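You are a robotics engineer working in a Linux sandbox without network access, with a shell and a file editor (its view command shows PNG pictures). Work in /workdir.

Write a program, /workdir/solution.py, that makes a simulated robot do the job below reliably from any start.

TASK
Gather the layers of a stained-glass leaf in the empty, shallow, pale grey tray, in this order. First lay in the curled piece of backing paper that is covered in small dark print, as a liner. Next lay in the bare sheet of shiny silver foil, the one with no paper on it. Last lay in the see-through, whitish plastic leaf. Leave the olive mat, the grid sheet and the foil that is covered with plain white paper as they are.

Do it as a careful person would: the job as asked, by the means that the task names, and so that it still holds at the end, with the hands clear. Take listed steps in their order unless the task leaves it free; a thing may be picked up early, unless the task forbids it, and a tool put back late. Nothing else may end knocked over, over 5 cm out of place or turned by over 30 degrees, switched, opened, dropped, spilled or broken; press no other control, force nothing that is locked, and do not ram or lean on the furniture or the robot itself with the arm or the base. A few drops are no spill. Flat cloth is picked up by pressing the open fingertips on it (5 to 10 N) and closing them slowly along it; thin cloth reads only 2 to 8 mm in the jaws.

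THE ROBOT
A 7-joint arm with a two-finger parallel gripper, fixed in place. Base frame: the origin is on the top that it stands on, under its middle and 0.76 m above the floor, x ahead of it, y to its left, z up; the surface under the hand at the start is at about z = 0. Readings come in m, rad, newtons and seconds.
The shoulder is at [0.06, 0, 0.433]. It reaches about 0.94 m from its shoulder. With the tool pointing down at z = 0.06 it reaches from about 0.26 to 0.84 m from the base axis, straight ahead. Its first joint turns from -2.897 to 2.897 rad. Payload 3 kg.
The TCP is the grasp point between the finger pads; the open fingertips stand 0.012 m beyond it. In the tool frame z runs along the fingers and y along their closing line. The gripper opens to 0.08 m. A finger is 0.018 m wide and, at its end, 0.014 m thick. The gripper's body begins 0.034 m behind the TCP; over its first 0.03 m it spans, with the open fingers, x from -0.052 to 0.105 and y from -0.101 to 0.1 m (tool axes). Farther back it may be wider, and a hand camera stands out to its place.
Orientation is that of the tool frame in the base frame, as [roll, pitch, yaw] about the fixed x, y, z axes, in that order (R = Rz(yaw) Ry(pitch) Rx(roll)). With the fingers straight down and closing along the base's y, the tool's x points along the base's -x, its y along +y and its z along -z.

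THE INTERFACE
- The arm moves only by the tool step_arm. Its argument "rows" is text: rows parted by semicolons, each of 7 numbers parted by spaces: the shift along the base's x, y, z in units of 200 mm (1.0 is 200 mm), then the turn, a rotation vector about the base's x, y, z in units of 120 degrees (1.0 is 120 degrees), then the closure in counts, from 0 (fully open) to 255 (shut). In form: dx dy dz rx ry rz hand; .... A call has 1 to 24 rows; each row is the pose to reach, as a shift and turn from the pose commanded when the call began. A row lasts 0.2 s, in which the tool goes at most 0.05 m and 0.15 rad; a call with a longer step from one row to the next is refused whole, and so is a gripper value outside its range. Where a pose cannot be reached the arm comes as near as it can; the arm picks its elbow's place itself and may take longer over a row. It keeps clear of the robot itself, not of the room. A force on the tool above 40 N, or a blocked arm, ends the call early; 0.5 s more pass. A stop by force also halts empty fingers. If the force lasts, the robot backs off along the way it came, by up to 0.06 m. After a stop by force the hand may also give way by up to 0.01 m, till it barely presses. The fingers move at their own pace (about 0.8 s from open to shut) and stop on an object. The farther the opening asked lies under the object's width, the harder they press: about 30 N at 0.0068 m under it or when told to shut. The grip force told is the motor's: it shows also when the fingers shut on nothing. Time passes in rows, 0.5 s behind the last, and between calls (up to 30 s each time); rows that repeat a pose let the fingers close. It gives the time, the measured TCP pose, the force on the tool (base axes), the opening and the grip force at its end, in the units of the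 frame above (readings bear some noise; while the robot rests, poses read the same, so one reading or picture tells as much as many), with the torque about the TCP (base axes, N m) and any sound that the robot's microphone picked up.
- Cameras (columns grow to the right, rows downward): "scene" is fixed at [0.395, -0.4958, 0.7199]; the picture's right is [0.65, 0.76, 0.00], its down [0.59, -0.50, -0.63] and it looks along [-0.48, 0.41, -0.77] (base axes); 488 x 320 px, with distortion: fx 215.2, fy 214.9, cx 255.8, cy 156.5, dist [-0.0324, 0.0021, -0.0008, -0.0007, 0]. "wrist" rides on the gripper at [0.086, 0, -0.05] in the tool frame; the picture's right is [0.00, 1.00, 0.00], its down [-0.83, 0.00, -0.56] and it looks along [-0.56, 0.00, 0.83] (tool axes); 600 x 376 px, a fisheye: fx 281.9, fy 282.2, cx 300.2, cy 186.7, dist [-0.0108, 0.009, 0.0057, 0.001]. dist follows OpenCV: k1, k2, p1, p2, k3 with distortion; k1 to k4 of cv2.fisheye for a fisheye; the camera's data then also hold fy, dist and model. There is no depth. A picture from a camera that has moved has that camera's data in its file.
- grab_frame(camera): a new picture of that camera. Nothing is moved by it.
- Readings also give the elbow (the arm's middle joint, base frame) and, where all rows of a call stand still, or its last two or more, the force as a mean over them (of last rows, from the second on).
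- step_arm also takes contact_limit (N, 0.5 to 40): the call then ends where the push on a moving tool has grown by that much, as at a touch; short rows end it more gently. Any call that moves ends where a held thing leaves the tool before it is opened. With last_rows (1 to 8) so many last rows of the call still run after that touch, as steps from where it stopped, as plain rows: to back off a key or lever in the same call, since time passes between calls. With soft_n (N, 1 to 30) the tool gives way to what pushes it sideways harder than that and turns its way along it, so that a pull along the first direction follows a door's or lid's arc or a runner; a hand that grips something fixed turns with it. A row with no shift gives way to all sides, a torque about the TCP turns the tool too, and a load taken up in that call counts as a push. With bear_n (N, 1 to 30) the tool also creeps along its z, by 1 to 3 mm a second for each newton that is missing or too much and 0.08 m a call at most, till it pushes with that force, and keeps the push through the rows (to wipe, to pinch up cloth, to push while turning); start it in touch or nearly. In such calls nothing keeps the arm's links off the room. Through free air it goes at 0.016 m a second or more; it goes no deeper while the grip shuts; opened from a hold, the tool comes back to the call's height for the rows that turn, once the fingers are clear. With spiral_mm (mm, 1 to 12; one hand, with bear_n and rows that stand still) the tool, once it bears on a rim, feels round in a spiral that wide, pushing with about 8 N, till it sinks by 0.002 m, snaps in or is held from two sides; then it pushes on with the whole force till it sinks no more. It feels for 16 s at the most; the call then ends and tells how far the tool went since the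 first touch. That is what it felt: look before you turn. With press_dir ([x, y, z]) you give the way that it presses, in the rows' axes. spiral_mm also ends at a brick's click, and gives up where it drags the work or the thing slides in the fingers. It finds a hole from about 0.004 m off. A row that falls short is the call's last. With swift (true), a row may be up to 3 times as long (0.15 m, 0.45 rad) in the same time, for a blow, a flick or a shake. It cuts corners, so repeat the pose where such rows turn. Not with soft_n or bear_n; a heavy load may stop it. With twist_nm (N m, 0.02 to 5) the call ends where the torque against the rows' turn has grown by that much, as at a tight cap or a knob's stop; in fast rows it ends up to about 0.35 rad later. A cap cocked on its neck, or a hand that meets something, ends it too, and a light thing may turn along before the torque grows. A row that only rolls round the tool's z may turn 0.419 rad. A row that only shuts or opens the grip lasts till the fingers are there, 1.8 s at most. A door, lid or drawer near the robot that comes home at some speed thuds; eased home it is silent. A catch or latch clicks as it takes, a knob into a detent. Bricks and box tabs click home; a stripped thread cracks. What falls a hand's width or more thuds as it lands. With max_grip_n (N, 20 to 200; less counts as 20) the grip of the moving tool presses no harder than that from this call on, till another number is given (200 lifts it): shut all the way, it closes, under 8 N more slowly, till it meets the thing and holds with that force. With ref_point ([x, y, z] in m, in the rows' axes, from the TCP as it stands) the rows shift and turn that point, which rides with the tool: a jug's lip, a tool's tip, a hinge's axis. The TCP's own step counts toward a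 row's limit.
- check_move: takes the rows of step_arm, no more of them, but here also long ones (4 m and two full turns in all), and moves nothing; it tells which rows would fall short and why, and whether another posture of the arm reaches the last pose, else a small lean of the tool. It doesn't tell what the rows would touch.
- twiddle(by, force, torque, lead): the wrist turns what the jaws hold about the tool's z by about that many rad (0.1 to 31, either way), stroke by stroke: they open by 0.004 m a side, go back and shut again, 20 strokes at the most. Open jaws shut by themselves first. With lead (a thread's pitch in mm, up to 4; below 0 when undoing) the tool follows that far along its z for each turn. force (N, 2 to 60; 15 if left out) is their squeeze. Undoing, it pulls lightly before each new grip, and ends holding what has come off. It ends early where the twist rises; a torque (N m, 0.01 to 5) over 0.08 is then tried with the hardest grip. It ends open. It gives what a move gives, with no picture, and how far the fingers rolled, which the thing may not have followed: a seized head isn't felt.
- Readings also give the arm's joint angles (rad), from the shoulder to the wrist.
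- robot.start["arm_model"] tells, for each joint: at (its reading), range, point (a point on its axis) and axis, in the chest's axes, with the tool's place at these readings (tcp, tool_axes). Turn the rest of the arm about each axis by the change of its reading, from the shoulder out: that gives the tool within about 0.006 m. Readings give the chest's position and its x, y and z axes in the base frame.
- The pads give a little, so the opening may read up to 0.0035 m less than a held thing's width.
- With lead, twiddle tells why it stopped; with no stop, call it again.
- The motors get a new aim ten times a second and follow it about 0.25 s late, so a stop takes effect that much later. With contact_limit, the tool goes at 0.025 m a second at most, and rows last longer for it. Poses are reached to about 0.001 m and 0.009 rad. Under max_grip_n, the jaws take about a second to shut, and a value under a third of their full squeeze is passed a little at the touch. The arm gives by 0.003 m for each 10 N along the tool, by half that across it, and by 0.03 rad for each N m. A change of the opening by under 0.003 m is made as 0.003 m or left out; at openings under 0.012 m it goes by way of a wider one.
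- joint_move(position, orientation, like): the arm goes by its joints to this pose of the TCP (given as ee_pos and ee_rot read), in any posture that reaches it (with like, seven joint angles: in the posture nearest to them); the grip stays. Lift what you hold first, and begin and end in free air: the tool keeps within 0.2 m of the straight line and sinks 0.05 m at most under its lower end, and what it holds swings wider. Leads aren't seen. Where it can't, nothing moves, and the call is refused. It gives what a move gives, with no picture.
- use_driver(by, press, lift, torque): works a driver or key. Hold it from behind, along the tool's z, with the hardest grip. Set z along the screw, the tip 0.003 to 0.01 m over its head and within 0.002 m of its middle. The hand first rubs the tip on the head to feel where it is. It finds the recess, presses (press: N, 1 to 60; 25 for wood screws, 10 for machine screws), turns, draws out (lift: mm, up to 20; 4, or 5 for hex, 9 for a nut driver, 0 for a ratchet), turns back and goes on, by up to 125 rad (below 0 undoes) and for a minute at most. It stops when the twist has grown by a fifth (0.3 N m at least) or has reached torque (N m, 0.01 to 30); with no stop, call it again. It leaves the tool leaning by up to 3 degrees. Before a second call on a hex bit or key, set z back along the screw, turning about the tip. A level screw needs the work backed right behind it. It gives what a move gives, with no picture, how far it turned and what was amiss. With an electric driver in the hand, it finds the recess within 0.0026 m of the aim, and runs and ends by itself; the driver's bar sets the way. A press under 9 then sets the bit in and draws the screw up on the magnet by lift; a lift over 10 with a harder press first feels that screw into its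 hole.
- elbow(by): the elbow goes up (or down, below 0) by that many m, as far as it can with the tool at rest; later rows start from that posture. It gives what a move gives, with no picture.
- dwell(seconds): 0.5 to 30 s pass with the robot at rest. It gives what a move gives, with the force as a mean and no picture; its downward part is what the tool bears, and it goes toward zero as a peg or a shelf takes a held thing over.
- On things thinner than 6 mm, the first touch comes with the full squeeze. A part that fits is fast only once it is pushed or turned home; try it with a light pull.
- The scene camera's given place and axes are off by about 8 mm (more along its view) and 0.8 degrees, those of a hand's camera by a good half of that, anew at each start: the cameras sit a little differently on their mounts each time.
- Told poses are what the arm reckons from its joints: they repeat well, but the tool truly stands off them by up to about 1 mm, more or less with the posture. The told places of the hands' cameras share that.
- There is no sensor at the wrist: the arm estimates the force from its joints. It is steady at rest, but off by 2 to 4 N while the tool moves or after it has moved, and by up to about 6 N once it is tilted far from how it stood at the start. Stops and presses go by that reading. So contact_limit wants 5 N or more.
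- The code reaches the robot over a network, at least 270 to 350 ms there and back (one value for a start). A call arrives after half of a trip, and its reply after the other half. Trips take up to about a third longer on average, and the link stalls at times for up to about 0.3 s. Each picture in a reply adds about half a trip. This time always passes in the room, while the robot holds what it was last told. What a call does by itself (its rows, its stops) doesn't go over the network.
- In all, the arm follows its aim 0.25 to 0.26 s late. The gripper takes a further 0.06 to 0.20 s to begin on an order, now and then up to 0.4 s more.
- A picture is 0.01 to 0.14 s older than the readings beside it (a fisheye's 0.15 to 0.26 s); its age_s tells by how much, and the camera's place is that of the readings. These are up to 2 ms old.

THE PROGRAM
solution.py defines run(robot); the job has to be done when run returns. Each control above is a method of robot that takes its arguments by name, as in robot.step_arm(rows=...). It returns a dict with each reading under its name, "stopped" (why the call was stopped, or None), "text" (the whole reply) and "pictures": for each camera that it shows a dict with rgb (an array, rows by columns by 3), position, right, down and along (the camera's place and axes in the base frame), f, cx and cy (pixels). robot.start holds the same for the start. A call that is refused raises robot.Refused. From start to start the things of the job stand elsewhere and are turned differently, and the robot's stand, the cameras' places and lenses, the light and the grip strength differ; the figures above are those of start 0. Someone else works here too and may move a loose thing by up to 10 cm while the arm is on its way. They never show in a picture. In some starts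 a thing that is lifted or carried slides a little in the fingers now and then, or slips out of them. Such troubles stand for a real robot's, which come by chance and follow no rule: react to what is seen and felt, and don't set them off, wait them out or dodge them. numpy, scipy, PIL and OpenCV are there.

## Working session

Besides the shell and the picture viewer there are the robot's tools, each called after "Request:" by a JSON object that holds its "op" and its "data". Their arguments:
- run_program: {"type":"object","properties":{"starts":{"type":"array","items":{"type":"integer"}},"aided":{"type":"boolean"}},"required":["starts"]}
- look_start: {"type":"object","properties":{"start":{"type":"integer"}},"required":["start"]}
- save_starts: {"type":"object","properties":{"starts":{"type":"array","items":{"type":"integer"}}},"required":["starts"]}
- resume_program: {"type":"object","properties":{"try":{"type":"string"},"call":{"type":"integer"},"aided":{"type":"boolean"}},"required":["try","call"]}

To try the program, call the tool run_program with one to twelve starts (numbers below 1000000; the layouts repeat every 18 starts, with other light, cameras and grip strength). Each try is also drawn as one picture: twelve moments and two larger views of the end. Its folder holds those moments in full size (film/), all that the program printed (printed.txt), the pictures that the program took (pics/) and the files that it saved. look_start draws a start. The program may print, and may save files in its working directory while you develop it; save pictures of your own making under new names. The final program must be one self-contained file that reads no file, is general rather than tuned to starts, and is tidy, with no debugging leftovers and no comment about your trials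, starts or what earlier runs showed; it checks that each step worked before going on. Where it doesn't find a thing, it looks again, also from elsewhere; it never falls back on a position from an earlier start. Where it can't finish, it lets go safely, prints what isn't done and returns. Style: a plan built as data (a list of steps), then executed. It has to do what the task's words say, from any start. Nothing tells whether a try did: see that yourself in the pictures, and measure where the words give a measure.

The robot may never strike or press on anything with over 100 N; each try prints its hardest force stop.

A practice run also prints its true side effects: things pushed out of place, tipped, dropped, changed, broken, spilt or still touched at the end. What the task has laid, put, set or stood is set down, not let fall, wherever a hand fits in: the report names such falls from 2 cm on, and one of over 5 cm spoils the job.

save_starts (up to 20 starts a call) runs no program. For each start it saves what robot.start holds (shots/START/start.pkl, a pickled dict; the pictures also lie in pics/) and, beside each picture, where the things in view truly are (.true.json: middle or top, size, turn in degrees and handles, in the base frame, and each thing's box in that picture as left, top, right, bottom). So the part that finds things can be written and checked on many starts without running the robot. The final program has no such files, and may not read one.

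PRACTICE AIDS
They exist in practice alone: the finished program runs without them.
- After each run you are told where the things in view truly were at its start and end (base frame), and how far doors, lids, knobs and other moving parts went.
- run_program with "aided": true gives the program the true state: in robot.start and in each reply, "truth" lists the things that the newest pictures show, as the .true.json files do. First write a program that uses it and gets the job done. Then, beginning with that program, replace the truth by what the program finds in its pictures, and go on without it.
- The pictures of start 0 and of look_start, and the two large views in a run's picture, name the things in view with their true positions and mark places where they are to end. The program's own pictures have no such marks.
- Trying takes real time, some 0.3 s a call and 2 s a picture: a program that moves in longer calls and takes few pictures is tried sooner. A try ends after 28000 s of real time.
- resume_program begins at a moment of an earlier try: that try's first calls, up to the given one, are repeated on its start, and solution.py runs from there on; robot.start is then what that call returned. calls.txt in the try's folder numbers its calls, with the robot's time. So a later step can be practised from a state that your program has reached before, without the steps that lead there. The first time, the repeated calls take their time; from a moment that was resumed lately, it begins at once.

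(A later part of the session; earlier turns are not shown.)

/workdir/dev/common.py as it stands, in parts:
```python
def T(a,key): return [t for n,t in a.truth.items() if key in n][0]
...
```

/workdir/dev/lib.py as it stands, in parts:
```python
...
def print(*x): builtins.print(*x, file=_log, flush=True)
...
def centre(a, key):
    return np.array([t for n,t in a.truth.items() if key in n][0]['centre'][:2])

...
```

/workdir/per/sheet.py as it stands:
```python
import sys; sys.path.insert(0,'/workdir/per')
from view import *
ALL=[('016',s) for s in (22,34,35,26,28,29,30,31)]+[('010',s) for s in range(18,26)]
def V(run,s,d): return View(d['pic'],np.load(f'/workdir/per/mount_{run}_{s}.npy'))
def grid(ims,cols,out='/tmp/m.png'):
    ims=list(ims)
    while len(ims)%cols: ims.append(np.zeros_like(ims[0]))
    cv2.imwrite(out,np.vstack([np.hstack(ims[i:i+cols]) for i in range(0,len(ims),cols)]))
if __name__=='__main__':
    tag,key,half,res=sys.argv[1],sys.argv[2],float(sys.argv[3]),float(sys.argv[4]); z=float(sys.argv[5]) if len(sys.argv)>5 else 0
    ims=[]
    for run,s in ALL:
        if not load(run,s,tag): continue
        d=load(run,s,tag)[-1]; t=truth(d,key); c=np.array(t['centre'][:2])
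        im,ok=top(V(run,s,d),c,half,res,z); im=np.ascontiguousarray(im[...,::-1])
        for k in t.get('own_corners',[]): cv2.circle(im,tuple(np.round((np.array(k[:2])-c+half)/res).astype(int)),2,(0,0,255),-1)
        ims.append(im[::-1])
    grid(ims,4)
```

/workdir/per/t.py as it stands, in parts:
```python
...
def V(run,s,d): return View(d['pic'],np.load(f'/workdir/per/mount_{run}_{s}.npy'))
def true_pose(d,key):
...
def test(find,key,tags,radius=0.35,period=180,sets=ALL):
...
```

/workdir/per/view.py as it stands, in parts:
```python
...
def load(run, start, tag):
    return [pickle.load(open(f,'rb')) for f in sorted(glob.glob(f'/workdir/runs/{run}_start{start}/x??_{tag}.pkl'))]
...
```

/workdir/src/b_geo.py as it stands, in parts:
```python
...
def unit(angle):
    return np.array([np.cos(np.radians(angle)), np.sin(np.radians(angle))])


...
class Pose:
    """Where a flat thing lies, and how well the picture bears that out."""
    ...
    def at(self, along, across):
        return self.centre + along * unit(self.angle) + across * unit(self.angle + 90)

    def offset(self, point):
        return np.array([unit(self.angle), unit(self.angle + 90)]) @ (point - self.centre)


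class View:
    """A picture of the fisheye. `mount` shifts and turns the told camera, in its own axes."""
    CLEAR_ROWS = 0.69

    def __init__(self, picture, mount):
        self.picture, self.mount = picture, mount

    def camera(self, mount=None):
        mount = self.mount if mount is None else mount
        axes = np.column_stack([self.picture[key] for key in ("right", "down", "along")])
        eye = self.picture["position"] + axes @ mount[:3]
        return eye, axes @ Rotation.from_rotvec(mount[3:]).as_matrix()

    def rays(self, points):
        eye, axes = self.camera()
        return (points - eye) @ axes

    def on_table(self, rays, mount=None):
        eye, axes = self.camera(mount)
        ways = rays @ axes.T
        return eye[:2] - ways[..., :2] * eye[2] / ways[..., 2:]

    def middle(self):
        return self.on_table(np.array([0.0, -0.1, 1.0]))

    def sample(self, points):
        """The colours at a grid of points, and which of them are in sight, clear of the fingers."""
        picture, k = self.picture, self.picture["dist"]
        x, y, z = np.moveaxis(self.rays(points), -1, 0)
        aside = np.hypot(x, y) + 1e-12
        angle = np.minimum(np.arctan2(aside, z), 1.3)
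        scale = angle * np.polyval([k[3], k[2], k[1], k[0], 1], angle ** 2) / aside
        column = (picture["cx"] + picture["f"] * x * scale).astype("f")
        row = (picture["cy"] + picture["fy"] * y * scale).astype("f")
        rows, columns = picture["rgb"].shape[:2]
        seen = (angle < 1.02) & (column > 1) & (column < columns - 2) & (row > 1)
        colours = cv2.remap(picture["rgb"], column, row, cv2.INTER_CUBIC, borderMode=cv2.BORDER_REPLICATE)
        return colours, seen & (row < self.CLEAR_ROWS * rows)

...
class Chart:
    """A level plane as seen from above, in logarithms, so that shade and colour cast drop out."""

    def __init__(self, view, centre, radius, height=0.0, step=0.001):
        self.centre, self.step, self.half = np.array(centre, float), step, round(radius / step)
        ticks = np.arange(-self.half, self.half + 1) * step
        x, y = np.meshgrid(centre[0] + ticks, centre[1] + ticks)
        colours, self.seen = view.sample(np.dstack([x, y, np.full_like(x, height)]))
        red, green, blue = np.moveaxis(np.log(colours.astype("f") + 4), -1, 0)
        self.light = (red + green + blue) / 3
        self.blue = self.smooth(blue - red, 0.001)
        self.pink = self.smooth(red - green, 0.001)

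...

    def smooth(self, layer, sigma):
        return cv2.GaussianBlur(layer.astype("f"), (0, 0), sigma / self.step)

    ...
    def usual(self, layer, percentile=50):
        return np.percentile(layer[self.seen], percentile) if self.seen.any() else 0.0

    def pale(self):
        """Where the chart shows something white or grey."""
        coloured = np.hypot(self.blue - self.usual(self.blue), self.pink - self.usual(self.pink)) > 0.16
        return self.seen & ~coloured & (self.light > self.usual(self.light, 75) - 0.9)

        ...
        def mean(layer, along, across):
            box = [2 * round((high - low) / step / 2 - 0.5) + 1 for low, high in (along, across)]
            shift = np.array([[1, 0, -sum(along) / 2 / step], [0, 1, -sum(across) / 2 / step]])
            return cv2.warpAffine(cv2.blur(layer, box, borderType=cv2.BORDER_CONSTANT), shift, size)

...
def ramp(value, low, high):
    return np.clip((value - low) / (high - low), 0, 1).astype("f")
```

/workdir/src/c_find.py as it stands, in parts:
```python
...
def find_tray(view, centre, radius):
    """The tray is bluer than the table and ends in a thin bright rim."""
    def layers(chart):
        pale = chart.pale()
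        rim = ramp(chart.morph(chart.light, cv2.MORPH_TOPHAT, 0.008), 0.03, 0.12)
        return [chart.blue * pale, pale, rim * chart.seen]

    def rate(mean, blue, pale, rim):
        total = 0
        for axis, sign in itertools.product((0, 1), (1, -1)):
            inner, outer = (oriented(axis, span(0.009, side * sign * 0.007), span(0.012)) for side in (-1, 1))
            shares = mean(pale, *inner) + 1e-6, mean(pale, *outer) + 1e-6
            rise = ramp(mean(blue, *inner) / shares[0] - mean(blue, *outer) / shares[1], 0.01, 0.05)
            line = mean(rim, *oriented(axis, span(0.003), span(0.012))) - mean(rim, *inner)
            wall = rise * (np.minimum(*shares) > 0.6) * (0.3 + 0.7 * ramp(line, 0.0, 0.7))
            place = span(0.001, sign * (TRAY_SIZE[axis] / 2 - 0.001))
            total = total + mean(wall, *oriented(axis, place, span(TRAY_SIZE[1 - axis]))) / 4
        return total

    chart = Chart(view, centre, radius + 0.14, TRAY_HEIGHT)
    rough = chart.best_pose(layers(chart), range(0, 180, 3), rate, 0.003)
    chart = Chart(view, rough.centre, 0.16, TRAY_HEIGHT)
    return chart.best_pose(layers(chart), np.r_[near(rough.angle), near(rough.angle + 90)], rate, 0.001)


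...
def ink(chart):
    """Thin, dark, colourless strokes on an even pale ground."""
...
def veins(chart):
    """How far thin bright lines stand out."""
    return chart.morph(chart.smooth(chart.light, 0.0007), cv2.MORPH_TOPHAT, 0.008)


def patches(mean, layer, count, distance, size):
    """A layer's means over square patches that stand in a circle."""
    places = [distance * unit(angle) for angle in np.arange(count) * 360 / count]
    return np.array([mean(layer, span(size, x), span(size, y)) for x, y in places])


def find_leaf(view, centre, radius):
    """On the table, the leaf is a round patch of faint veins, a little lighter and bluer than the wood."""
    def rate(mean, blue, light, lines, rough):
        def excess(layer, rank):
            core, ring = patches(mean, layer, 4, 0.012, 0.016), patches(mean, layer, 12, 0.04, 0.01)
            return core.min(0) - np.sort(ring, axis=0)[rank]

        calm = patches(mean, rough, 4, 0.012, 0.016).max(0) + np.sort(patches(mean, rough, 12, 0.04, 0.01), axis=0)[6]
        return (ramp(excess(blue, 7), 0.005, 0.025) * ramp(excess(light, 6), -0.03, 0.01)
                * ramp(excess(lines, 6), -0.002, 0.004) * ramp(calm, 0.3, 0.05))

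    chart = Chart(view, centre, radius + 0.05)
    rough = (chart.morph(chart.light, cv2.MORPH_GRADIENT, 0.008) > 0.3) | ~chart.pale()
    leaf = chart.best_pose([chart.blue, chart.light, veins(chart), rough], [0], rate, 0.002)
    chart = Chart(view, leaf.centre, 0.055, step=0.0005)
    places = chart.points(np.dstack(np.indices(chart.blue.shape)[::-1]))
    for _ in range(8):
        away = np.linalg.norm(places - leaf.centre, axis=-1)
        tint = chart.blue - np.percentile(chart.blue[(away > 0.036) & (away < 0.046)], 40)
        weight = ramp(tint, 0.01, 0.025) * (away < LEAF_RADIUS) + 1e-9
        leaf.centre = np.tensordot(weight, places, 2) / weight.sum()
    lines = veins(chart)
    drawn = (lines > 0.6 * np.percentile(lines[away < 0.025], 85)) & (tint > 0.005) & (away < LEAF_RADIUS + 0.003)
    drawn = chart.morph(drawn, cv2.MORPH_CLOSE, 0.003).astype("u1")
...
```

View /tmp/m.png

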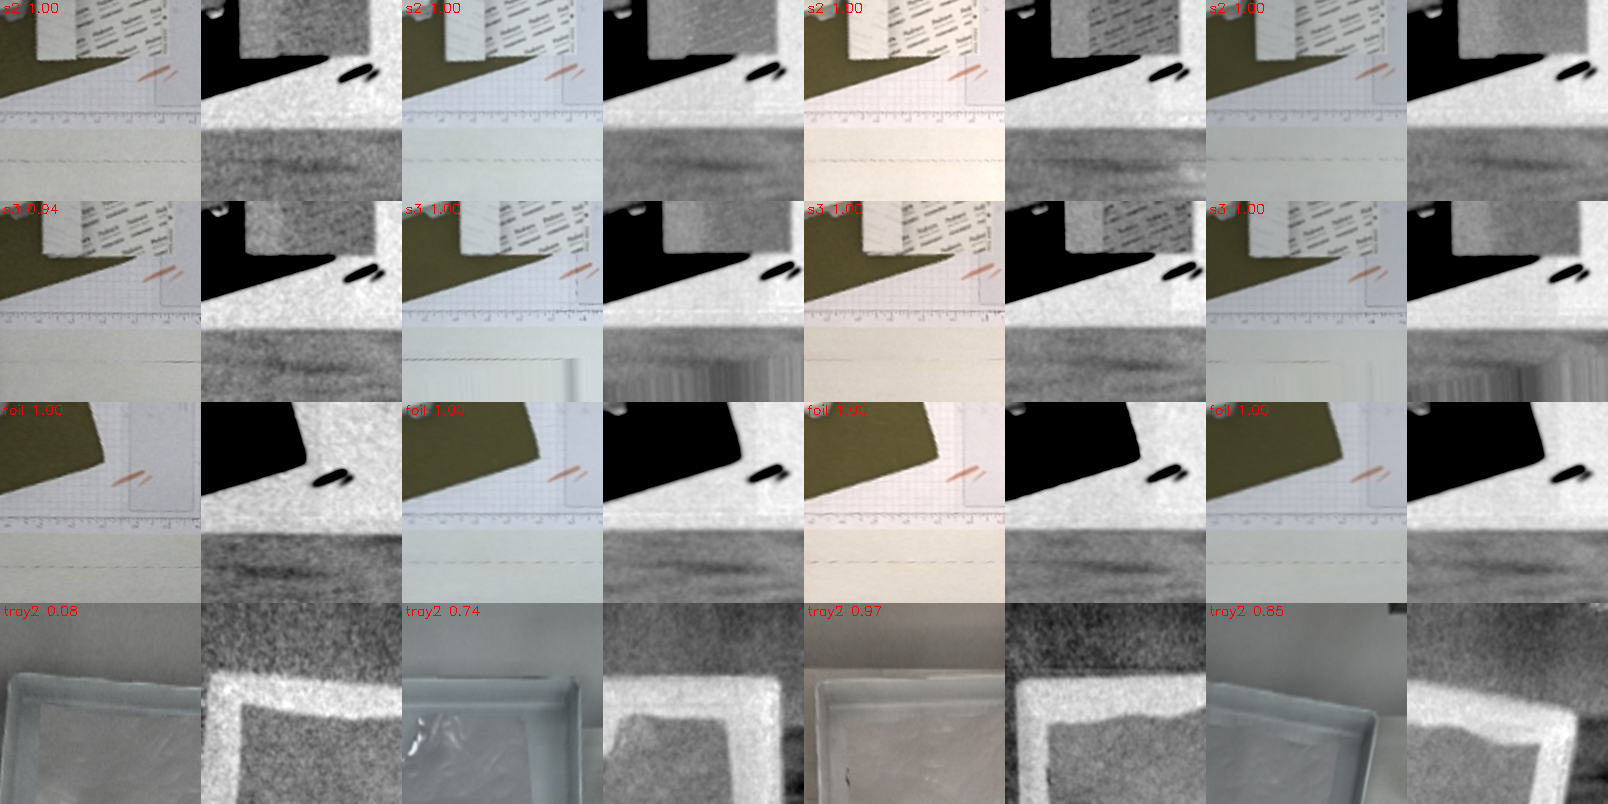

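```bash
cd /workdir; python - <<'E'
s=open('src/c_find.py').read()
i=s.index("    def rate(mean, blue, light, lines, rough):"); j=s.index("    chart = Chart(view, centre, radius + 0.05)")
s=s[:i]+'''    def rate(mean, *layers):
        blue, light, lines, rough = (patches(mean, layer, 4, 0.012, 0.016) for layer in layers)
        blue_ring, light_ring, lines_ring, rough_ring = (patches(mean, layer, 12, 0.04, 0.01) for layer in layers)
        bounded = blue.min(0) - np.minimum(blue_ring[:6], blue_ring[6:]).max(0)
        bluer = blue.min(0) - np.sort(blue_ring, axis=0)[7]
        lighter = light.mean(0) - np.median(light_ring[:6] + light_ring[6:], axis=0) / 2
        veined = lines.min(0) - np.median(lines_ring, axis=0)
        calm = rough.max(0) + np.sort(rough_ring, axis=0)[7]
        return (ramp(np.minimum(bounded, bluer), 0.005, 0.025) * ramp(lighter, 0.0, 0.02) * ramp(lighter, 0.3, 0.2)
                * ramp(veined, -0.002, 0.004) * ramp(calm, 0.3, 0.05))

'''+s[j:]
open('src/c_find.py','w').write(s)
E
python - <<'E'
exec(open('/workdir/per/t.py').read())
S=ALL
test(find_leaf,'acetate',['s1','s2','s3','s4','paper','foil','foil_pre','tray1','tray2','leaf','leaf_pre','leaf_over','tray3'],sets=S)
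E
```

```text
s1 0.2s 1.00(2,-3,0) 1.00(2,-0,0) 1.00(2,-1,0) 1.00(4,-1,0) 1.00(4,-0,0) 1.00(3,0,0) 1.00(3,-0,0) 1.00(7,-2,0) 1.00(7,-2,0) 1.00(2,-2,0) 1.00(3,-1,0) 1.00(4,-3,0) 1.00(2,-3,0) 1.00(3,0,0) 1.00(3,-3,0) 1.00(3,-2,0)
s2 0.2s 0.53x 0.71x 1.00(10,-2,0) 0.32(9,-6,0) 0.13x 0.15x 0.70x 1.00(5,-1,0) 0.71x 1.00(3,-3,0) 0.57x 0.56(5,-3,0) 0.40x 0.85(3,1,0) 0.24x 0.51x
s3 0.2s 0.52(2,-5,9) 0.71(17,2,0) 1.00(1,-2,9) 1.00(3,-1,9) 0.93(4,1,9) 0.62(1,-3,9) 0.46x 0.88(2,-2,9) 0.74(2,-1,9) 1.00(7,-8,0) 0.76x 0.59(17,1,0) 0.87(3,-5,9) 1.00(1,-2,9) 0.34x 0.84(1,-4,9)
s4 0.2s 0.03x 0.05x 0.27x 0.22x 0.21x 0.18x 0.48x 0.29x 0.57x 0.29x 0.53x 0.32x 0.04x 0.19x 0.13x 0.38x
paper 0.2s 0.06x 0.64x 0.27x 0.18x 0.30x 0.28x 0.51x 0.53x 0.30x 0.09x 0.50x 0.21x 0.42x 0.07x 0.50x 0.34x
foil 0.2s 0.99x 0.67x 0.85x 0.91x 0.64x 0.64x 0.62x 0.97x 0.84x 0.75x 0.02x 0.97x 0.90x 0.00x 0.01x 0.01x
foil_pre 0.2s 0.00x 0.21x 0.01x 0.01x 0.05x 0.02x 0.08x 0.00x 0.01x 0.00x 0.02x 0.02x 0.00x 0.02x 0.02x 0.00x
tray1 0.2s 0.00x 0.06x 0.04x 0.01x 0.90x 0.04x 0.02x 0.03x 0.29x 0.08x 0.10x 0.01x 1.00(3,-3,0) 0.05x 0.13x 0.03x
tray2 0.2s 0.59x 0.54x 0.32x 0.36x 1.00x 1.00x 0.75x 0.63x 1.00x 0.76x 0.05x 0.13x 0.09x 0.01x 0.13x
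leaf 0.2s 1.00(2,-4,0) 1.00(2,-2,0) 1.00(3,-1,0) 1.00(3,-1,0) 1.00(4,-0,0) 1.00(3,0,0) 1.00(3,-1,0) 1.00(4,-1,0) 1.00(3,-1,0) 1.00(2,-2,0) 1.00(2,-1,0) 1.00(2,-2,0) 1.00(3,0,0) 1.00(3,-0,0) 1.00(3,-3,0)
leaf_pre 0.2s 1.00(3,-2,0) 1.00(2,-2,0) 1.00(2,-1,0) 1.00(3,-1,0) 1.00(4,-0,0) 1.00(2,0,0) 1.00(3,-1,0) 1.00(3,-1,0) 1.00(2,-1,0) 1.00(1,-2,0) 1.00(2,-1,0) 1.00(1,-2,0) 1.00(2,0,0) 1.00(3,-0,0) 1.00(2,-3,0)
leaf_over 0.2s 0.00x 0.00(-10,-1,0) 0.00x 0.00x 0.00x 0.01x 0.00x 0.00x 0.00x 0.01(-21,3,0) 0.00x 0.00x 0.00x 0.00x 0.01x
tray3 0.2s 0.06x 0.76x 1.00x 0.12x 0.93x 0.71x 0.34x 0.78x 0.83x 0.07x 0.02x 0.31x 0.02x 0.11x 0.26x
```

```bash
cd /workdir; cat > per/fp.py <<'E'
exec(open('/workdir/per/t.py').read())
ims=[]; found=[]
for tag in ('s2','s3','s4','paper','foil','tray1','tray2'):
  r=[]
  for run,s in ALL:
    for d in load(run,s,tag)[-1:]:
      v=V(run,s,d); p=find_leaf(v,v.middle(),0.35); T=true_pose(d,'acetate')
      if T is None or np.linalg.norm(T.centre-p.centre)>0.03: r.append((p.rating,tag,v,p))
  found+=sorted(r,key=lambda x:-x[0])[:3 if tag!='foil' else 2]
for _,tag,v,p in found:
    c=Chart(v,p.centre,0.08,step=0.0008); b=c.usual(c.blue)
    t=np.arange(-100,101)*0.0008; X,Y=np.meshgrid(p.centre[0]+t,p.centre[1]+t); im=v.sample(np.dstack([X,Y,0*X]))[0][::-1,:,::-1].copy()
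    cv2.putText(im,f'{tag} {p.rating:.2f}',(3,12),0,0.45,(0,0,255)); ims+=[im,cv2.cvtColor((ramp(c.blue,b-.06,b+.06)*255).astype('u1')[::-1],8)]
grid(ims,8)
E
python per/fp.py
```

```text
(no output)
```

View /tmp/m.png

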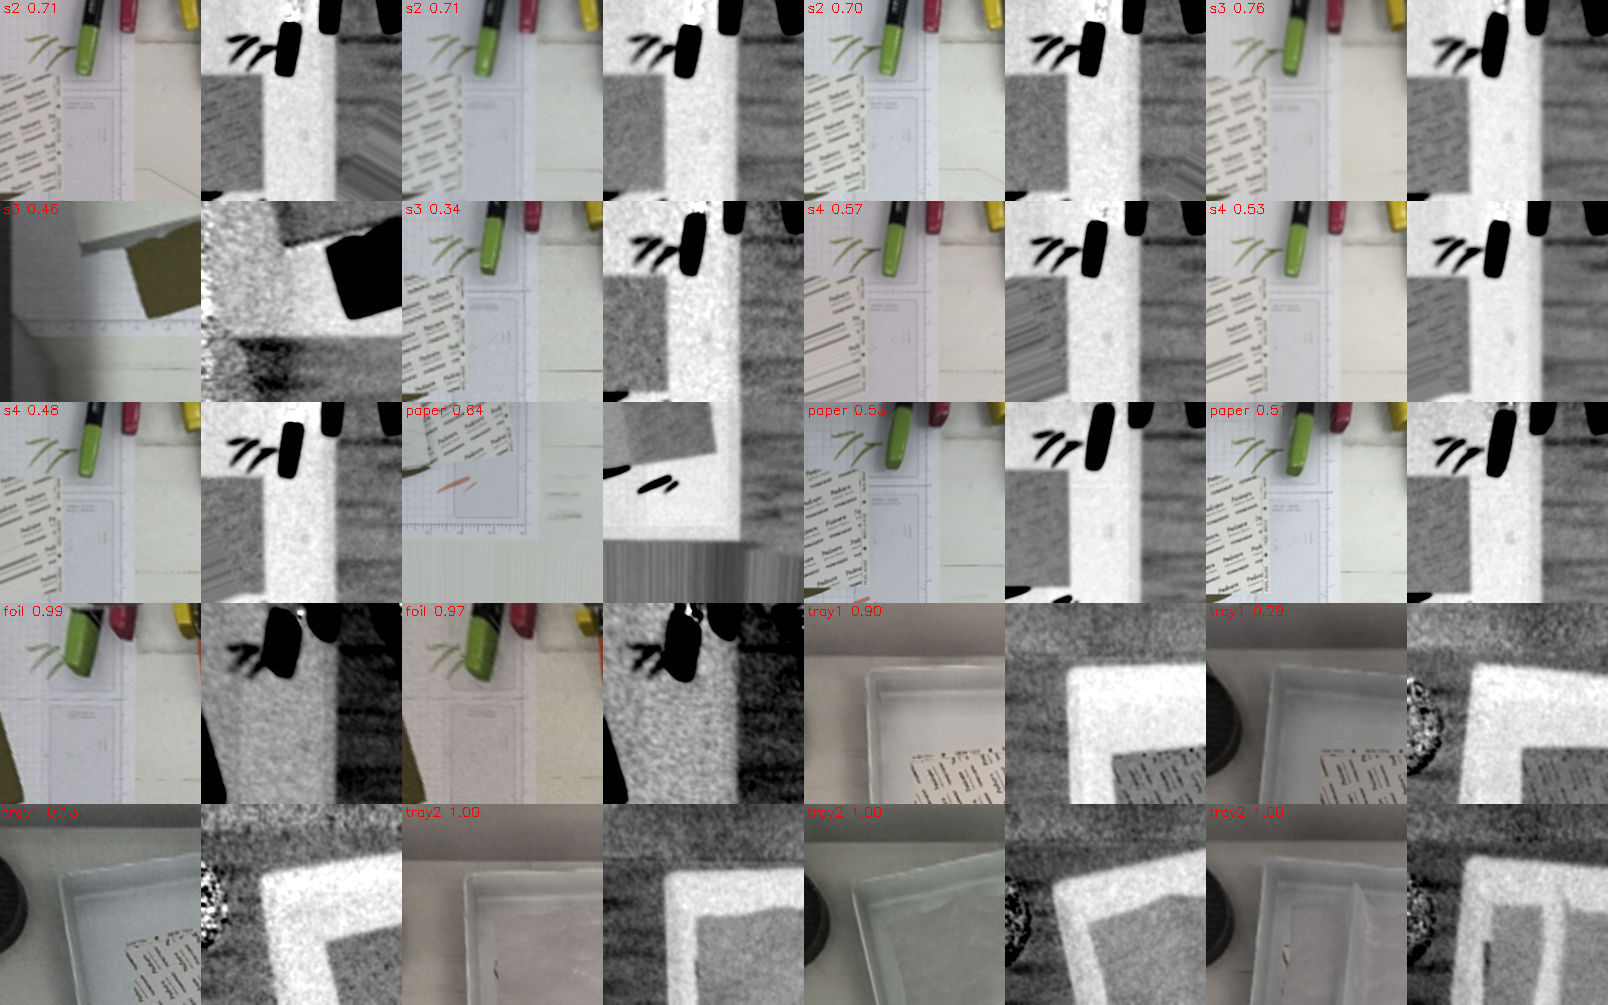

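```bash
cd /workdir; python - <<'E'
s=open('src/c_find.py').read()
i=s.index("    def rate(mean, *layers):"); j=s.index("    chart = Chart(view, centre, radius + 0.05)")
s=s[:i]+'''    def rate(mean, *layers):
        blue, light, lines, rough = (patches(mean, layer, 4, 0.012, 0.016) for layer in layers)
        blue_ring, light_ring, lines_ring, rough_ring = (patches(mean, layer, 12, 0.04, 0.01) for layer in layers)
        bluer = blue.min(0) - blue_ring
        bare = (ramp(bluer, 0.005, 0.022) * (bluer < 0.08) * ramp(lines.min(0) - lines_ring, -0.003, 0.003)
                * ramp(rough_ring, 0.4, 0.1))
        lighter = light.mean(0) - np.median(light_ring[:6] + light_ring[6:], axis=0) / 2
        return (np.sort(bare, axis=0)[3:6].mean(0) * ramp(lighter, 0.0, 0.02) * ramp(lighter, 0.3, 0.2)
                * ramp(rough.max(0), 0.3, 0.05))

'''+s[j:]
open('src/c_find.py','w').write(s)
E
python - <<'E'
exec(open('/workdir/per/t.py').read())
S=ALL
test(find_leaf,'acetate',['s1','s2','s3','s4','paper','foil','tray1','tray2','leaf','leaf_pre'],sets=S)
E
```

```text
s1 0.2s 1.00(2,-3,0) 1.00(2,-0,0) 1.00(2,-1,0) 1.00(4,-1,0) 1.00(4,-0,0) 1.00(3,0,0) 1.00(3,-0,0) 1.00(7,-2,0) 1.00(7,-2,0) 1.00(2,-2,0) 1.00(3,-1,0) 1.00(4,-3,0) 1.00(2,-3,0) 1.00(3,0,0) 1.00(3,-3,0) 1.00(3,-2,0)
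s2 0.2s 0.35x 0.17x 1.00(10,-2,0) 0.32(9,-6,0) 0.16(5,-3,0) 0.05x 0.04x 1.00(5,-1,0) 0.25(2,-1,9) 1.00(3,-3,0) 0.03x 0.51(5,-3,0) 0.29x 0.76(3,1,0) 0.05x 0.17(2,-3,9)
s3 0.2s 0.20(2,-5,9) 0.79(17,2,0) 1.00(1,-2,9) 0.67(3,-1,9) 0.67(4,1,9) 0.63(1,-3,9) 0.08x 0.97(2,-2,9) 0.49(2,-1,9) 1.00(7,-8,0) 0.17x 0.25(16,1,0) 0.33(4,-5,9) 0.67(1,-2,9) 0.08x 0.32(1,-4,9)
s4 0.2s 0.03x 0.05x 0.10x 0.09x 0.07x 0.10x 0.26x 0.10x 0.13x 0.10x 0.35x 0.04x 0.03x 0.08x 0.18x 0.12x
paper 0.2s 0.02x 0.03x 0.16x 0.12x 0.16x 0.07x 0.07x 0.12x 0.05x 0.16x 0.11x 0.20x 0.01x 0.08x 0.06x 0.10x
foil 0.2s 0.18x 0.52x 0.39x 0.41x 0.42x 0.49x 0.39x 0.49x 0.40x 0.44x 0.06x 0.26x 0.06x 0.04x 0.05x 0.04x
tray1 0.1s 0.00x 0.03x 0.00x 0.01x 0.01(4,-5,0) 0.01x 0.25(2,-7,0) 0.00x 0.13x 0.01x 0.02x 0.00x 1.00(3,-3,0) 0.01x 0.07x 0.03x
tray2 0.1s 0.35x 0.19x 0.05x 0.39x 0.58x 0.41x 0.18x 0.40x 0.24x 0.72x 0.03x 0.17x 0.07x 0.00x 0.04x
leaf 0.1s 1.00(2,-4,0) 1.00(2,-2,0) 1.00(3,-1,0) 1.00(3,-1,0) 1.00(4,-0,0) 1.00(3,0,0) 1.00(3,-1,0) 1.00(4,-1,0) 1.00(3,-1,0) 1.00(2,-2,0) 1.00(2,-1,0) 1.00(2,-2,0) 1.00(3,0,0) 1.00(3,-0,0) 1.00(3,-3,0)
leaf_pre 0.2s 1.00(3,-2,0) 1.00(2,-2,0) 1.00(2,-1,0) 1.00(3,-1,0) 1.00(4,-0,0) 0.97(2,0,0) 1.00(3,-1,0) 1.00(3,-1,0) 1.00(2,-1,0) 1.00(1,-2,0) 1.00(2,-1,0) 1.00(2,-1,0) 1.00(2,0,0) 1.00(3,-0,0) 1.00(2,-3,0)
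```

```bash
cd /workdir; cat > src/b_geo2.py <<'E'
# ---------------------------------------------------------------- the camera's true mount

def match_patches(first, second, reach, half=12):
    """Points of the table that two charts both show: where each of the two puts them."""
    a, b = (chart.smooth(chart.light, 0.001) - chart.smooth(chart.light, 0.005) for chart in (first, second))
    side = 2 * (half + reach) + 1
    shared = cv2.erode((first.seen & second.seen).astype("u1"), np.ones((side, side), "u1"), borderValue=0)
    if PALE: shared &= cv2.erode(first.pale().astype("u1"), np.ones((2*half+1,)*2, "u1"))
    corners = cv2.goodFeaturesToTrack(np.clip(a, -0.08, 0.08), 250, 0.01, 10, mask=shared, blockSize=9)
    pairs = []
    for x, y in [] if corners is None else corners[:, 0].astype(int):
        wide = half + reach
        fit = cv2.matchTemplate(b[y - wide:y + wide + 1, x - wide:x + wide + 1],
                                a[y - half:y + half + 1, x - half:x + half + 1], cv2.TM_CCOEFF_NORMED)
        _, best, _, (column, row) = cv2.minMaxLoc(fit)
        if best < 0.7 or not (0 < column < 2 * reach and 0 < row < 2 * reach):
            continue
        before = np.array([fit[row, column - 1], fit[row - 1, column]])
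        after = np.array([fit[row, column + 1], fit[row + 1, column]])
        shift = np.array([column, row]) - reach + (after - before) / (2 * (2 * best - after - before) + 1e-9)
        fit[max(row - 2, 0):row + 3, max(column - 2, 0):column + 3] = -1
        if fit.max() < best - 0.08:
            pairs.append([(x, y), (x, y) + shift])
    points = first.points(np.reshape(pairs, (-1, 2, 2)))
    return np.moveaxis(np.dstack([points, np.zeros((len(points), 2))]), 1, 0)


def fit_mount(views, mount, centre):
    """Set `mount` so that the views agree about the table. Gives the number of points that agree."""
    for reach, tolerance in ((16, 0.002), (6, 0.0006), (6, 0.0004)):
        charts = [Chart(view, centre, 0.3) for view in views]
        matches = []
        for (one, first), (other, second) in itertools.combinations(zip(views, charts), 2):
            here, there = match_patches(first, second, reach)
            eyes = one.camera()[0], other.camera()[0]
            parallax = (here - eyes[0])[:, :2] / eyes[0][2] - (there - eyes[1])[:, :2] / eyes[1][2]
            parallax /= np.linalg.norm(parallax, axis=1, keepdims=True) + 1e-9
            matches.append((one, one.rays(here), other, other.rays(there), parallax))

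        def misfits(guess):
            # A raised point strays only along its parallax, so the two parts are weighed apart.
            parts = [guess / np.repeat([0.007, 0.014], 3)]
            for one, here, other, there, parallax in matches:
                stray = (one.on_table(here, guess) - other.on_table(there, guess)) / tolerance
                parts += [np.sum(stray * parallax, axis=1), np.sum(stray * parallax[:, ::-1] * [1, -1], axis=1)]
            return np.concatenate(parts)

        result = least_squares(misfits, mount, loss="cauchy", x_scale=0.003)
        mount[:] = result.x
    return np.count_nonzero(abs(result.fun[6:]) < 1.5) // 2


E
cat > per/cal2.py <<'E'
exec(open('/workdir/per/t.py').read())
import sys
PALE=int(sys.argv[1]); tags=sys.argv[2].split(',')
E=[]
for run,s in ALL:
    mount=np.zeros(6); ds=[load(run,s,t)[0] for t in tags]
    n=fit_mount([View(d['pic'],mount) for d in ds],mount,(0.38,0.2))
    e=[]
    for tag,key,f in (('foil','flat foil',find_foil),('leaf','acetate',find_leaf),('tray1','marker tray',find_tray)):
        d=(load(run,s,tag) or [None])[0]
        if d is None: e+=[np.nan]*2; continue
        T=true_pose(d,key); e+=list((f(View(d['pic'],mount),T.centre,0.01).centre-T.centre)*1e3)
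    E.append(e+[n])
    if len(sys.argv)>3: np.save(f'/workdir/per/mount_{run}_{s}.npy',mount); print(s,np.round(mount[:3]*1e3,1),np.round(np.degrees(mount[3:]),2),np.round(e,1),n)
E=np.array(E); print(sys.argv[1:3],'mean',np.round(np.nanmean(E,0),1),'sd',np.round(np.nanstd(E,0),1),'max',np.round(np.nanmax(abs(E-np.nanmean(E,0)),0),1))
E
(python per/cal2.py 0 s1,s2,s3,s4;python per/cal2.py 0 s1,s2,s3,s4,paper ) & (python per/cal2.py 1 s1,s2,s3,s4; python per/cal2.py 1 s1,s2,s3,s4,paper save); wait
```

```text
['0', 's1,s2,s3,s4'] mean [ 3.000e-01 -2.000e-01  2.600e+00 -7.000e-01  1.000e+00 -2.500e+00
  2.261e+02] sd [ 0.9  1.   0.6  1.1  0.7  3.4 34. ] max [ 1.7  1.9  1.2  3.2  1.3 11.7 85.1]
['1', 's1,s2,s3,s4'] mean [  0.3  -0.    2.6  -0.7   0.9  -1.7 196.3] sd [ 0.8  1.   0.7  1.1  0.5  1.4 40. ] max [ 1.3  2.   1.2  3.   1.1  2.7 85.3]
['0', 's1,s2,s3,s4,paper'] mean [ 4.000e-01 -2.000e-01  2.600e+00 -1.000e+00  1.000e+00 -2.000e+00
  4.096e+02] sd [ 0.8  1.   0.6  0.9  0.6  1.1 62.6] max [  1.6   1.8   1.1   2.2   1.4   2.3 164.6]
22 [2.  2.2 8.8] [ 0.06 -0.53 -0.08] [-0.8 -2.1  1.4 -3.5  0.6 -4.1] 255
34 [ 1.4 -5.1  1.5] [-0.11 -0.27 -0.14] [ 0.1 -1.   2.1 -0.9  0.8 -2.1] 236
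35 [-0.2 -1.  -4.4] [0.01 0.33 0.26] [-1.  -0.1  2.8 -0.4  1.  -1. ] 327
26 [ 2.8  0.9 -2.2] [-0.09 -0.09  0.26] [ 1.   0.1  3.2 -0.5  1.2 -1.9] 400
28 [-0.6 -1.  -4.4] [-0.12  0.04  0.45] [ 2.   0.1  3.4 -0.5  2.  -0.9] 423
29 [2.  4.1 6.8] [ 0.25  0.12 -0.02] [0.9 1.1 2.8 0.2 1.  0.2] 389
30 [ 3.1 -2.7 -4.5] [ 0.7  -0.07 -0.43] [ 1.   0.1  2.6 -0.8  1.  -2. ] 414
31 [ -3.   -2.4 -12.3] [-0.65  0.3  -0.13] [ 0.   0.   3.1 -0.4  0.7 -2.1] 356
18 [2.3 4.  6.7] [-0.14  0.01  0.3 ] [ 1.   0.1  2.7 -0.5  0.9 -1.1] 354
19 [ 1.6 -3.4 -4.6] [-0.27  0.08 -0.68] [-0.9 -1.1  1.7 -1.6  0.2 -3. ] 329
20 [ 4.6 -4.3 -6.6] [ 0.12  0.28 -0.17] [-0.1  1.   1.9 -0.7  0.3 -2. ] 404
21 [-0.4 -1.2 -6.4] [-0.68  0.54  0.18] [-0.9 -1.1  1.5 -1.9  0.2 -2. ] 337
22 [2.4 2.  8.9] [ 0.01 -0.62 -0.04] [ 0.2 -2.   nan  nan  1.4 -4.2] 251
23 [-0.1  3.8  6.5] [-0.6  -0.28 -0.06] [0.9 1.1 2.7 0.5 0.  0. ] 379
24 [ 1.4  0.3 -2.3] [ 0.08 -0.12 -0.36] [ 0.9  1.1  3.5  0.1  1.1 -0.8] 378
25 [ 1.4 -0.8  2.5] [-0.39 -0.04 -0.04] [ 0.2 -1.   2.8 -2.1  1.  -3. ] 352
['1', 's1,s2,s3,s4,paper'] mean [ 3.00e-01 -2.00e-01  2.50e+00 -9.00e-01  8.00e-01 -1.90e+00  3.49e+02] sd [ 0.9  1.   0.6  1.   0.5  1.2 56.5] max [  1.7   1.8   1.1   2.6   1.2   2.3 113. ]
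```

```bash
cd /workdir; python - <<'E'
s=open('src/b_geo2.py').read()
s=s.replace('''    shared = cv2.erode((first.seen & second.seen).astype("u1"), np.ones((side, side), "u1"), borderValue=0)
    if PALE: shared &= cv2.erode(first.pale().astype("u1"), np.ones((2*half+1,)*2, "u1"))
''','''    shared = cv2.erode((first.seen & second.seen).astype("u1"), np.ones((side, side), "u1"), borderValue=0)
    shared &= cv2.erode(first.pale().astype("u1"), np.ones((2 * half + 1,) * 2, "u1"))
''')
open('src/b_geo2.py','w').write(s)
s=open('src/b_geo.py').read()
s=s.replace('''    def sample(self, points):
        """The colours at a grid of points, and which of them are in sight, clear of the fingers."""''','''    def sample(self, points, whole=False):
        """The colours at a grid of points, and which are in sight: in front of the fingers, or `whole`."""''')
s=s.replace("(row < self.CLEAR_ROWS * rows)","(row < rows * (0.95 if whole else 0.69))").replace('    CLEAR_ROWS = 0.69\n','')
s=s.replace("height=0.0, step=0.001):","height=0.0, step=0.001, whole=False):").replace("np.full_like(x, height)]))","np.full_like(x, height)]), whole)")
s=s.replace('''    def smooth(self, layer, sigma):''','''    def places(self):
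        return self.points(np.dstack(np.indices(self.light.shape)[::-1]))

    def smooth(self, layer, sigma):''')
s=s.replace('''        return np.array([unit(self.angle), unit(self.angle + 90)]) @ (point - self.centre)
''','''        return (point - self.centre) @ np.column_stack([unit(self.angle), unit(self.angle + 90)])

    def covers(self, point, size):
        """Whether a point lies in the rectangle of that size round this pose."""
        return np.all(abs(self.offset(point)) <= np.divide(size, 2), axis=-1)
''')
open('src/b_geo.py','w').write(s)
s=open('src/c_find.py').read()
s=s.replace("radius + 0.14, TRAY_HEIGHT)","radius + 0.14, TRAY_HEIGHT, whole=True)").replace("0.16, TRAY_HEIGHT)","0.16, TRAY_HEIGHT, whole=True)")
s=s.replace("chart.points(np.dstack(np.indices(chart.blue.shape)[::-1]))","chart.places()")
open('src/c_find.py','w').write(s)
E
cat > per/h.py <<'E'
exec(open('/workdir/per/t.py').read())
S=ALL[:8]
test(find_tray,'marker tray',['s1','s3','paper','foil','paper_over','tray1','foil_over','leaf_over','leaf_held'],period=180,sets=S)
def hand(d):
    R=Rotation.from_euler('xyz',d['ee_rot']); f=-R.apply([1,0,0]); return Pose(np.array(d['ee_pos'][:2]),np.degrees(np.arctan2(f[1],f[0]))), d['ee_pos'][2]
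def g(a,lo,hi): return cv2.cvtColor((ramp(a,lo,hi)*255).astype('u1')[::-1],cv2.COLOR_GRAY2BGR)
ims=[]
for tag in ('paper_held','paper_over','paper_pre','foil_held','tray1','leaf_over','leaf'):
  o=[]
  for run,s in S:
    d=load(run,s,tag)[-1]; v=V(run,s,d); h,z=hand(d); H=Pose(h.at(0.015,-0.055),h.angle)
    c=Chart(v,H.centre,0.06,z-0.02,whole=True); m=H.covers(c.places(),(0.05,0.04)); o.append(f'{ink(c)[m].mean():.2f}')
    if s in (34,28) and tag.startswith('paper'): ims+=[g(c.light+0.2*m,4,5.6),g(ink(c),0,1)]
  print(tag,*o)
for tag in ('leaf_held','leaf_over','leaf_pre','leaf','tray3','tray2','foil_pre'):
  o=[]
  for run,s in S:
    d=load(run,s,tag)[-1]; v=V(run,s,d); h,z=hand(d)
    c=Chart(v,h.centre,0.03,z,0.0005,whole=True); m=Pose(h.at(0.0,0),h.angle).covers(c.places(),(0.024,0.014)); o.append(f'{np.mean(veins(c)[m]):.3f}/{c.pale()[m].mean():.1f}')
    if s in (34,28) and tag.startswith('leaf_'): ims+=[g(c.light+0.2*m,4,5.6),g(veins(c),0,0.3)]
  print(tag,*o)
grid([cv2.resize(i,(240,240)) for i in ims],8)
E
python per/h.py
```

```text
s1 1.1s 0.62(-1,6,0) 0.74(-1,-1,0) 0.56(2,0,0) 0.68(-2,-1,0) 0.63(1,2,0) 0.58(-1,-1,0) 0.67(2,1,1) 0.72(-2,-2,-1)
s3 1.1s 0.14x 0.19(-20,-2,0) 0.22x 0.31(-1,-1,0) 0.27(0,3,0) 0.20(-1,-2,1) 0.24(-4,-3,-90) 0.21(-1,-3,0)
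paper 1.0s 0.14x 0.11x 0.14x 0.17x 0.21x 0.19x 0.14x 0.14x
foil 1.1s 0.13x 0.13x 0.14x 0.14x 0.14x 0.13x 0.14x 0.14x
paper_over 1.1s 0.42(-0,4,-1) 0.56(-0,-0,-1) 0.37(0,-1,-1) 0.40(-2,0,0) 0.41(1,2,0) 0.37(-1,0,0) 0.43(2,1,0) 0.53(-1,-1,-1)
tray1 1.1s 0.59(-1,4,0) 0.69(-2,-0,0) 0.63(1,1,0) 0.59(-2,-2,0) 0.68(1,2,0) 0.58(-1,-0,0) 0.69(1,1,1) 0.73(-2,-1,0)
foil_over 1.1s 0.39(-0,4,0) 0.40(-3,-1,0) 0.39(3,0,0) 0.33(-3,-1,1) 0.40(2,2,0) 0.40(-1,-1,0) 0.47(2,1,1) 0.43(-2,-1,0)
leaf_over 1.1s 0.29(-0,5,1) 0.36(0,-0,0) 0.35(2,-0,0) 0.26(-2,-1,1) 0.31(-6,2,1) 0.35(0,-1,1) 0.33(3,0,1) 0.42(0,-1,0)
leaf_held 1.1s 0.11x 0.14(-29,2,-1) 0.13x 0.15(-28,5,-89) 0.13(17,1,-1) 0.15(-11,0,-1) 0.16(26,-6,89) 0.15(-9,2,-88)
paper_held 0.01 0.02 0.25 0.27 0.27 0.25 0.25 0.25
paper_over 0.21 0.02 0.26 0.26 0.26 0.24 0.22 0.25
paper_pre 0.04 0.03 0.04 0.04 0.04 0.04 0.03 0.04
foil_held 0.00 0.00 0.00 0.00 0.00 0.00 0.00 0.00
tray1 0.00 0.00 0.00 0.00 0.00 0.00 0.00 0.00
leaf_over 0.02 0.01 0.01 0.01 0.01 0.00 0.01 0.03
leaf 0.01 0.02 0.05 0.02 0.02 0.01 0.02 0.03
leaf_held 0.161/1.0 0.081/1.0 0.177/1.0 0.062/1.0 0.198/1.0 0.169/1.0 0.119/1.0 0.143/1.0
leaf_over 0.166/1.0 0.144/1.0 0.139/1.0 0.081/1.0 0.130/1.0 0.101/1.0 0.120/1.0 0.178/1.0
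leaf_pre 0.003/1.0 0.012/1.0 0.003/1.0 0.018/1.0 0.001/1.0 0.010/0.8 0.004/1.0 0.002/1.0
leaf 0.018/1.0 0.018/1.0 0.006/1.0 0.011/1.0 0.011/1.0 0.010/0.9 0.022/0.8 0.026/0.9
tray3 0.007/1.0 0.003/1.0 0.002/1.0 0.001/1.0 0.003/1.0 0.003/1.0 0.003/1.0 0.001/1.0
tray2 0.006/1.0 0.004/1.0 0.002/1.0 0.001/1.0 0.003/1.0 0.002/1.0 0.004/1.0 0.002/1.0
foil_pre 0.004/1.0 0.002/1.0 0.001/1.0 0.003/1.0 0.003/1.0 0.004/1.0 0.003/1.0 0.001/1.0
```

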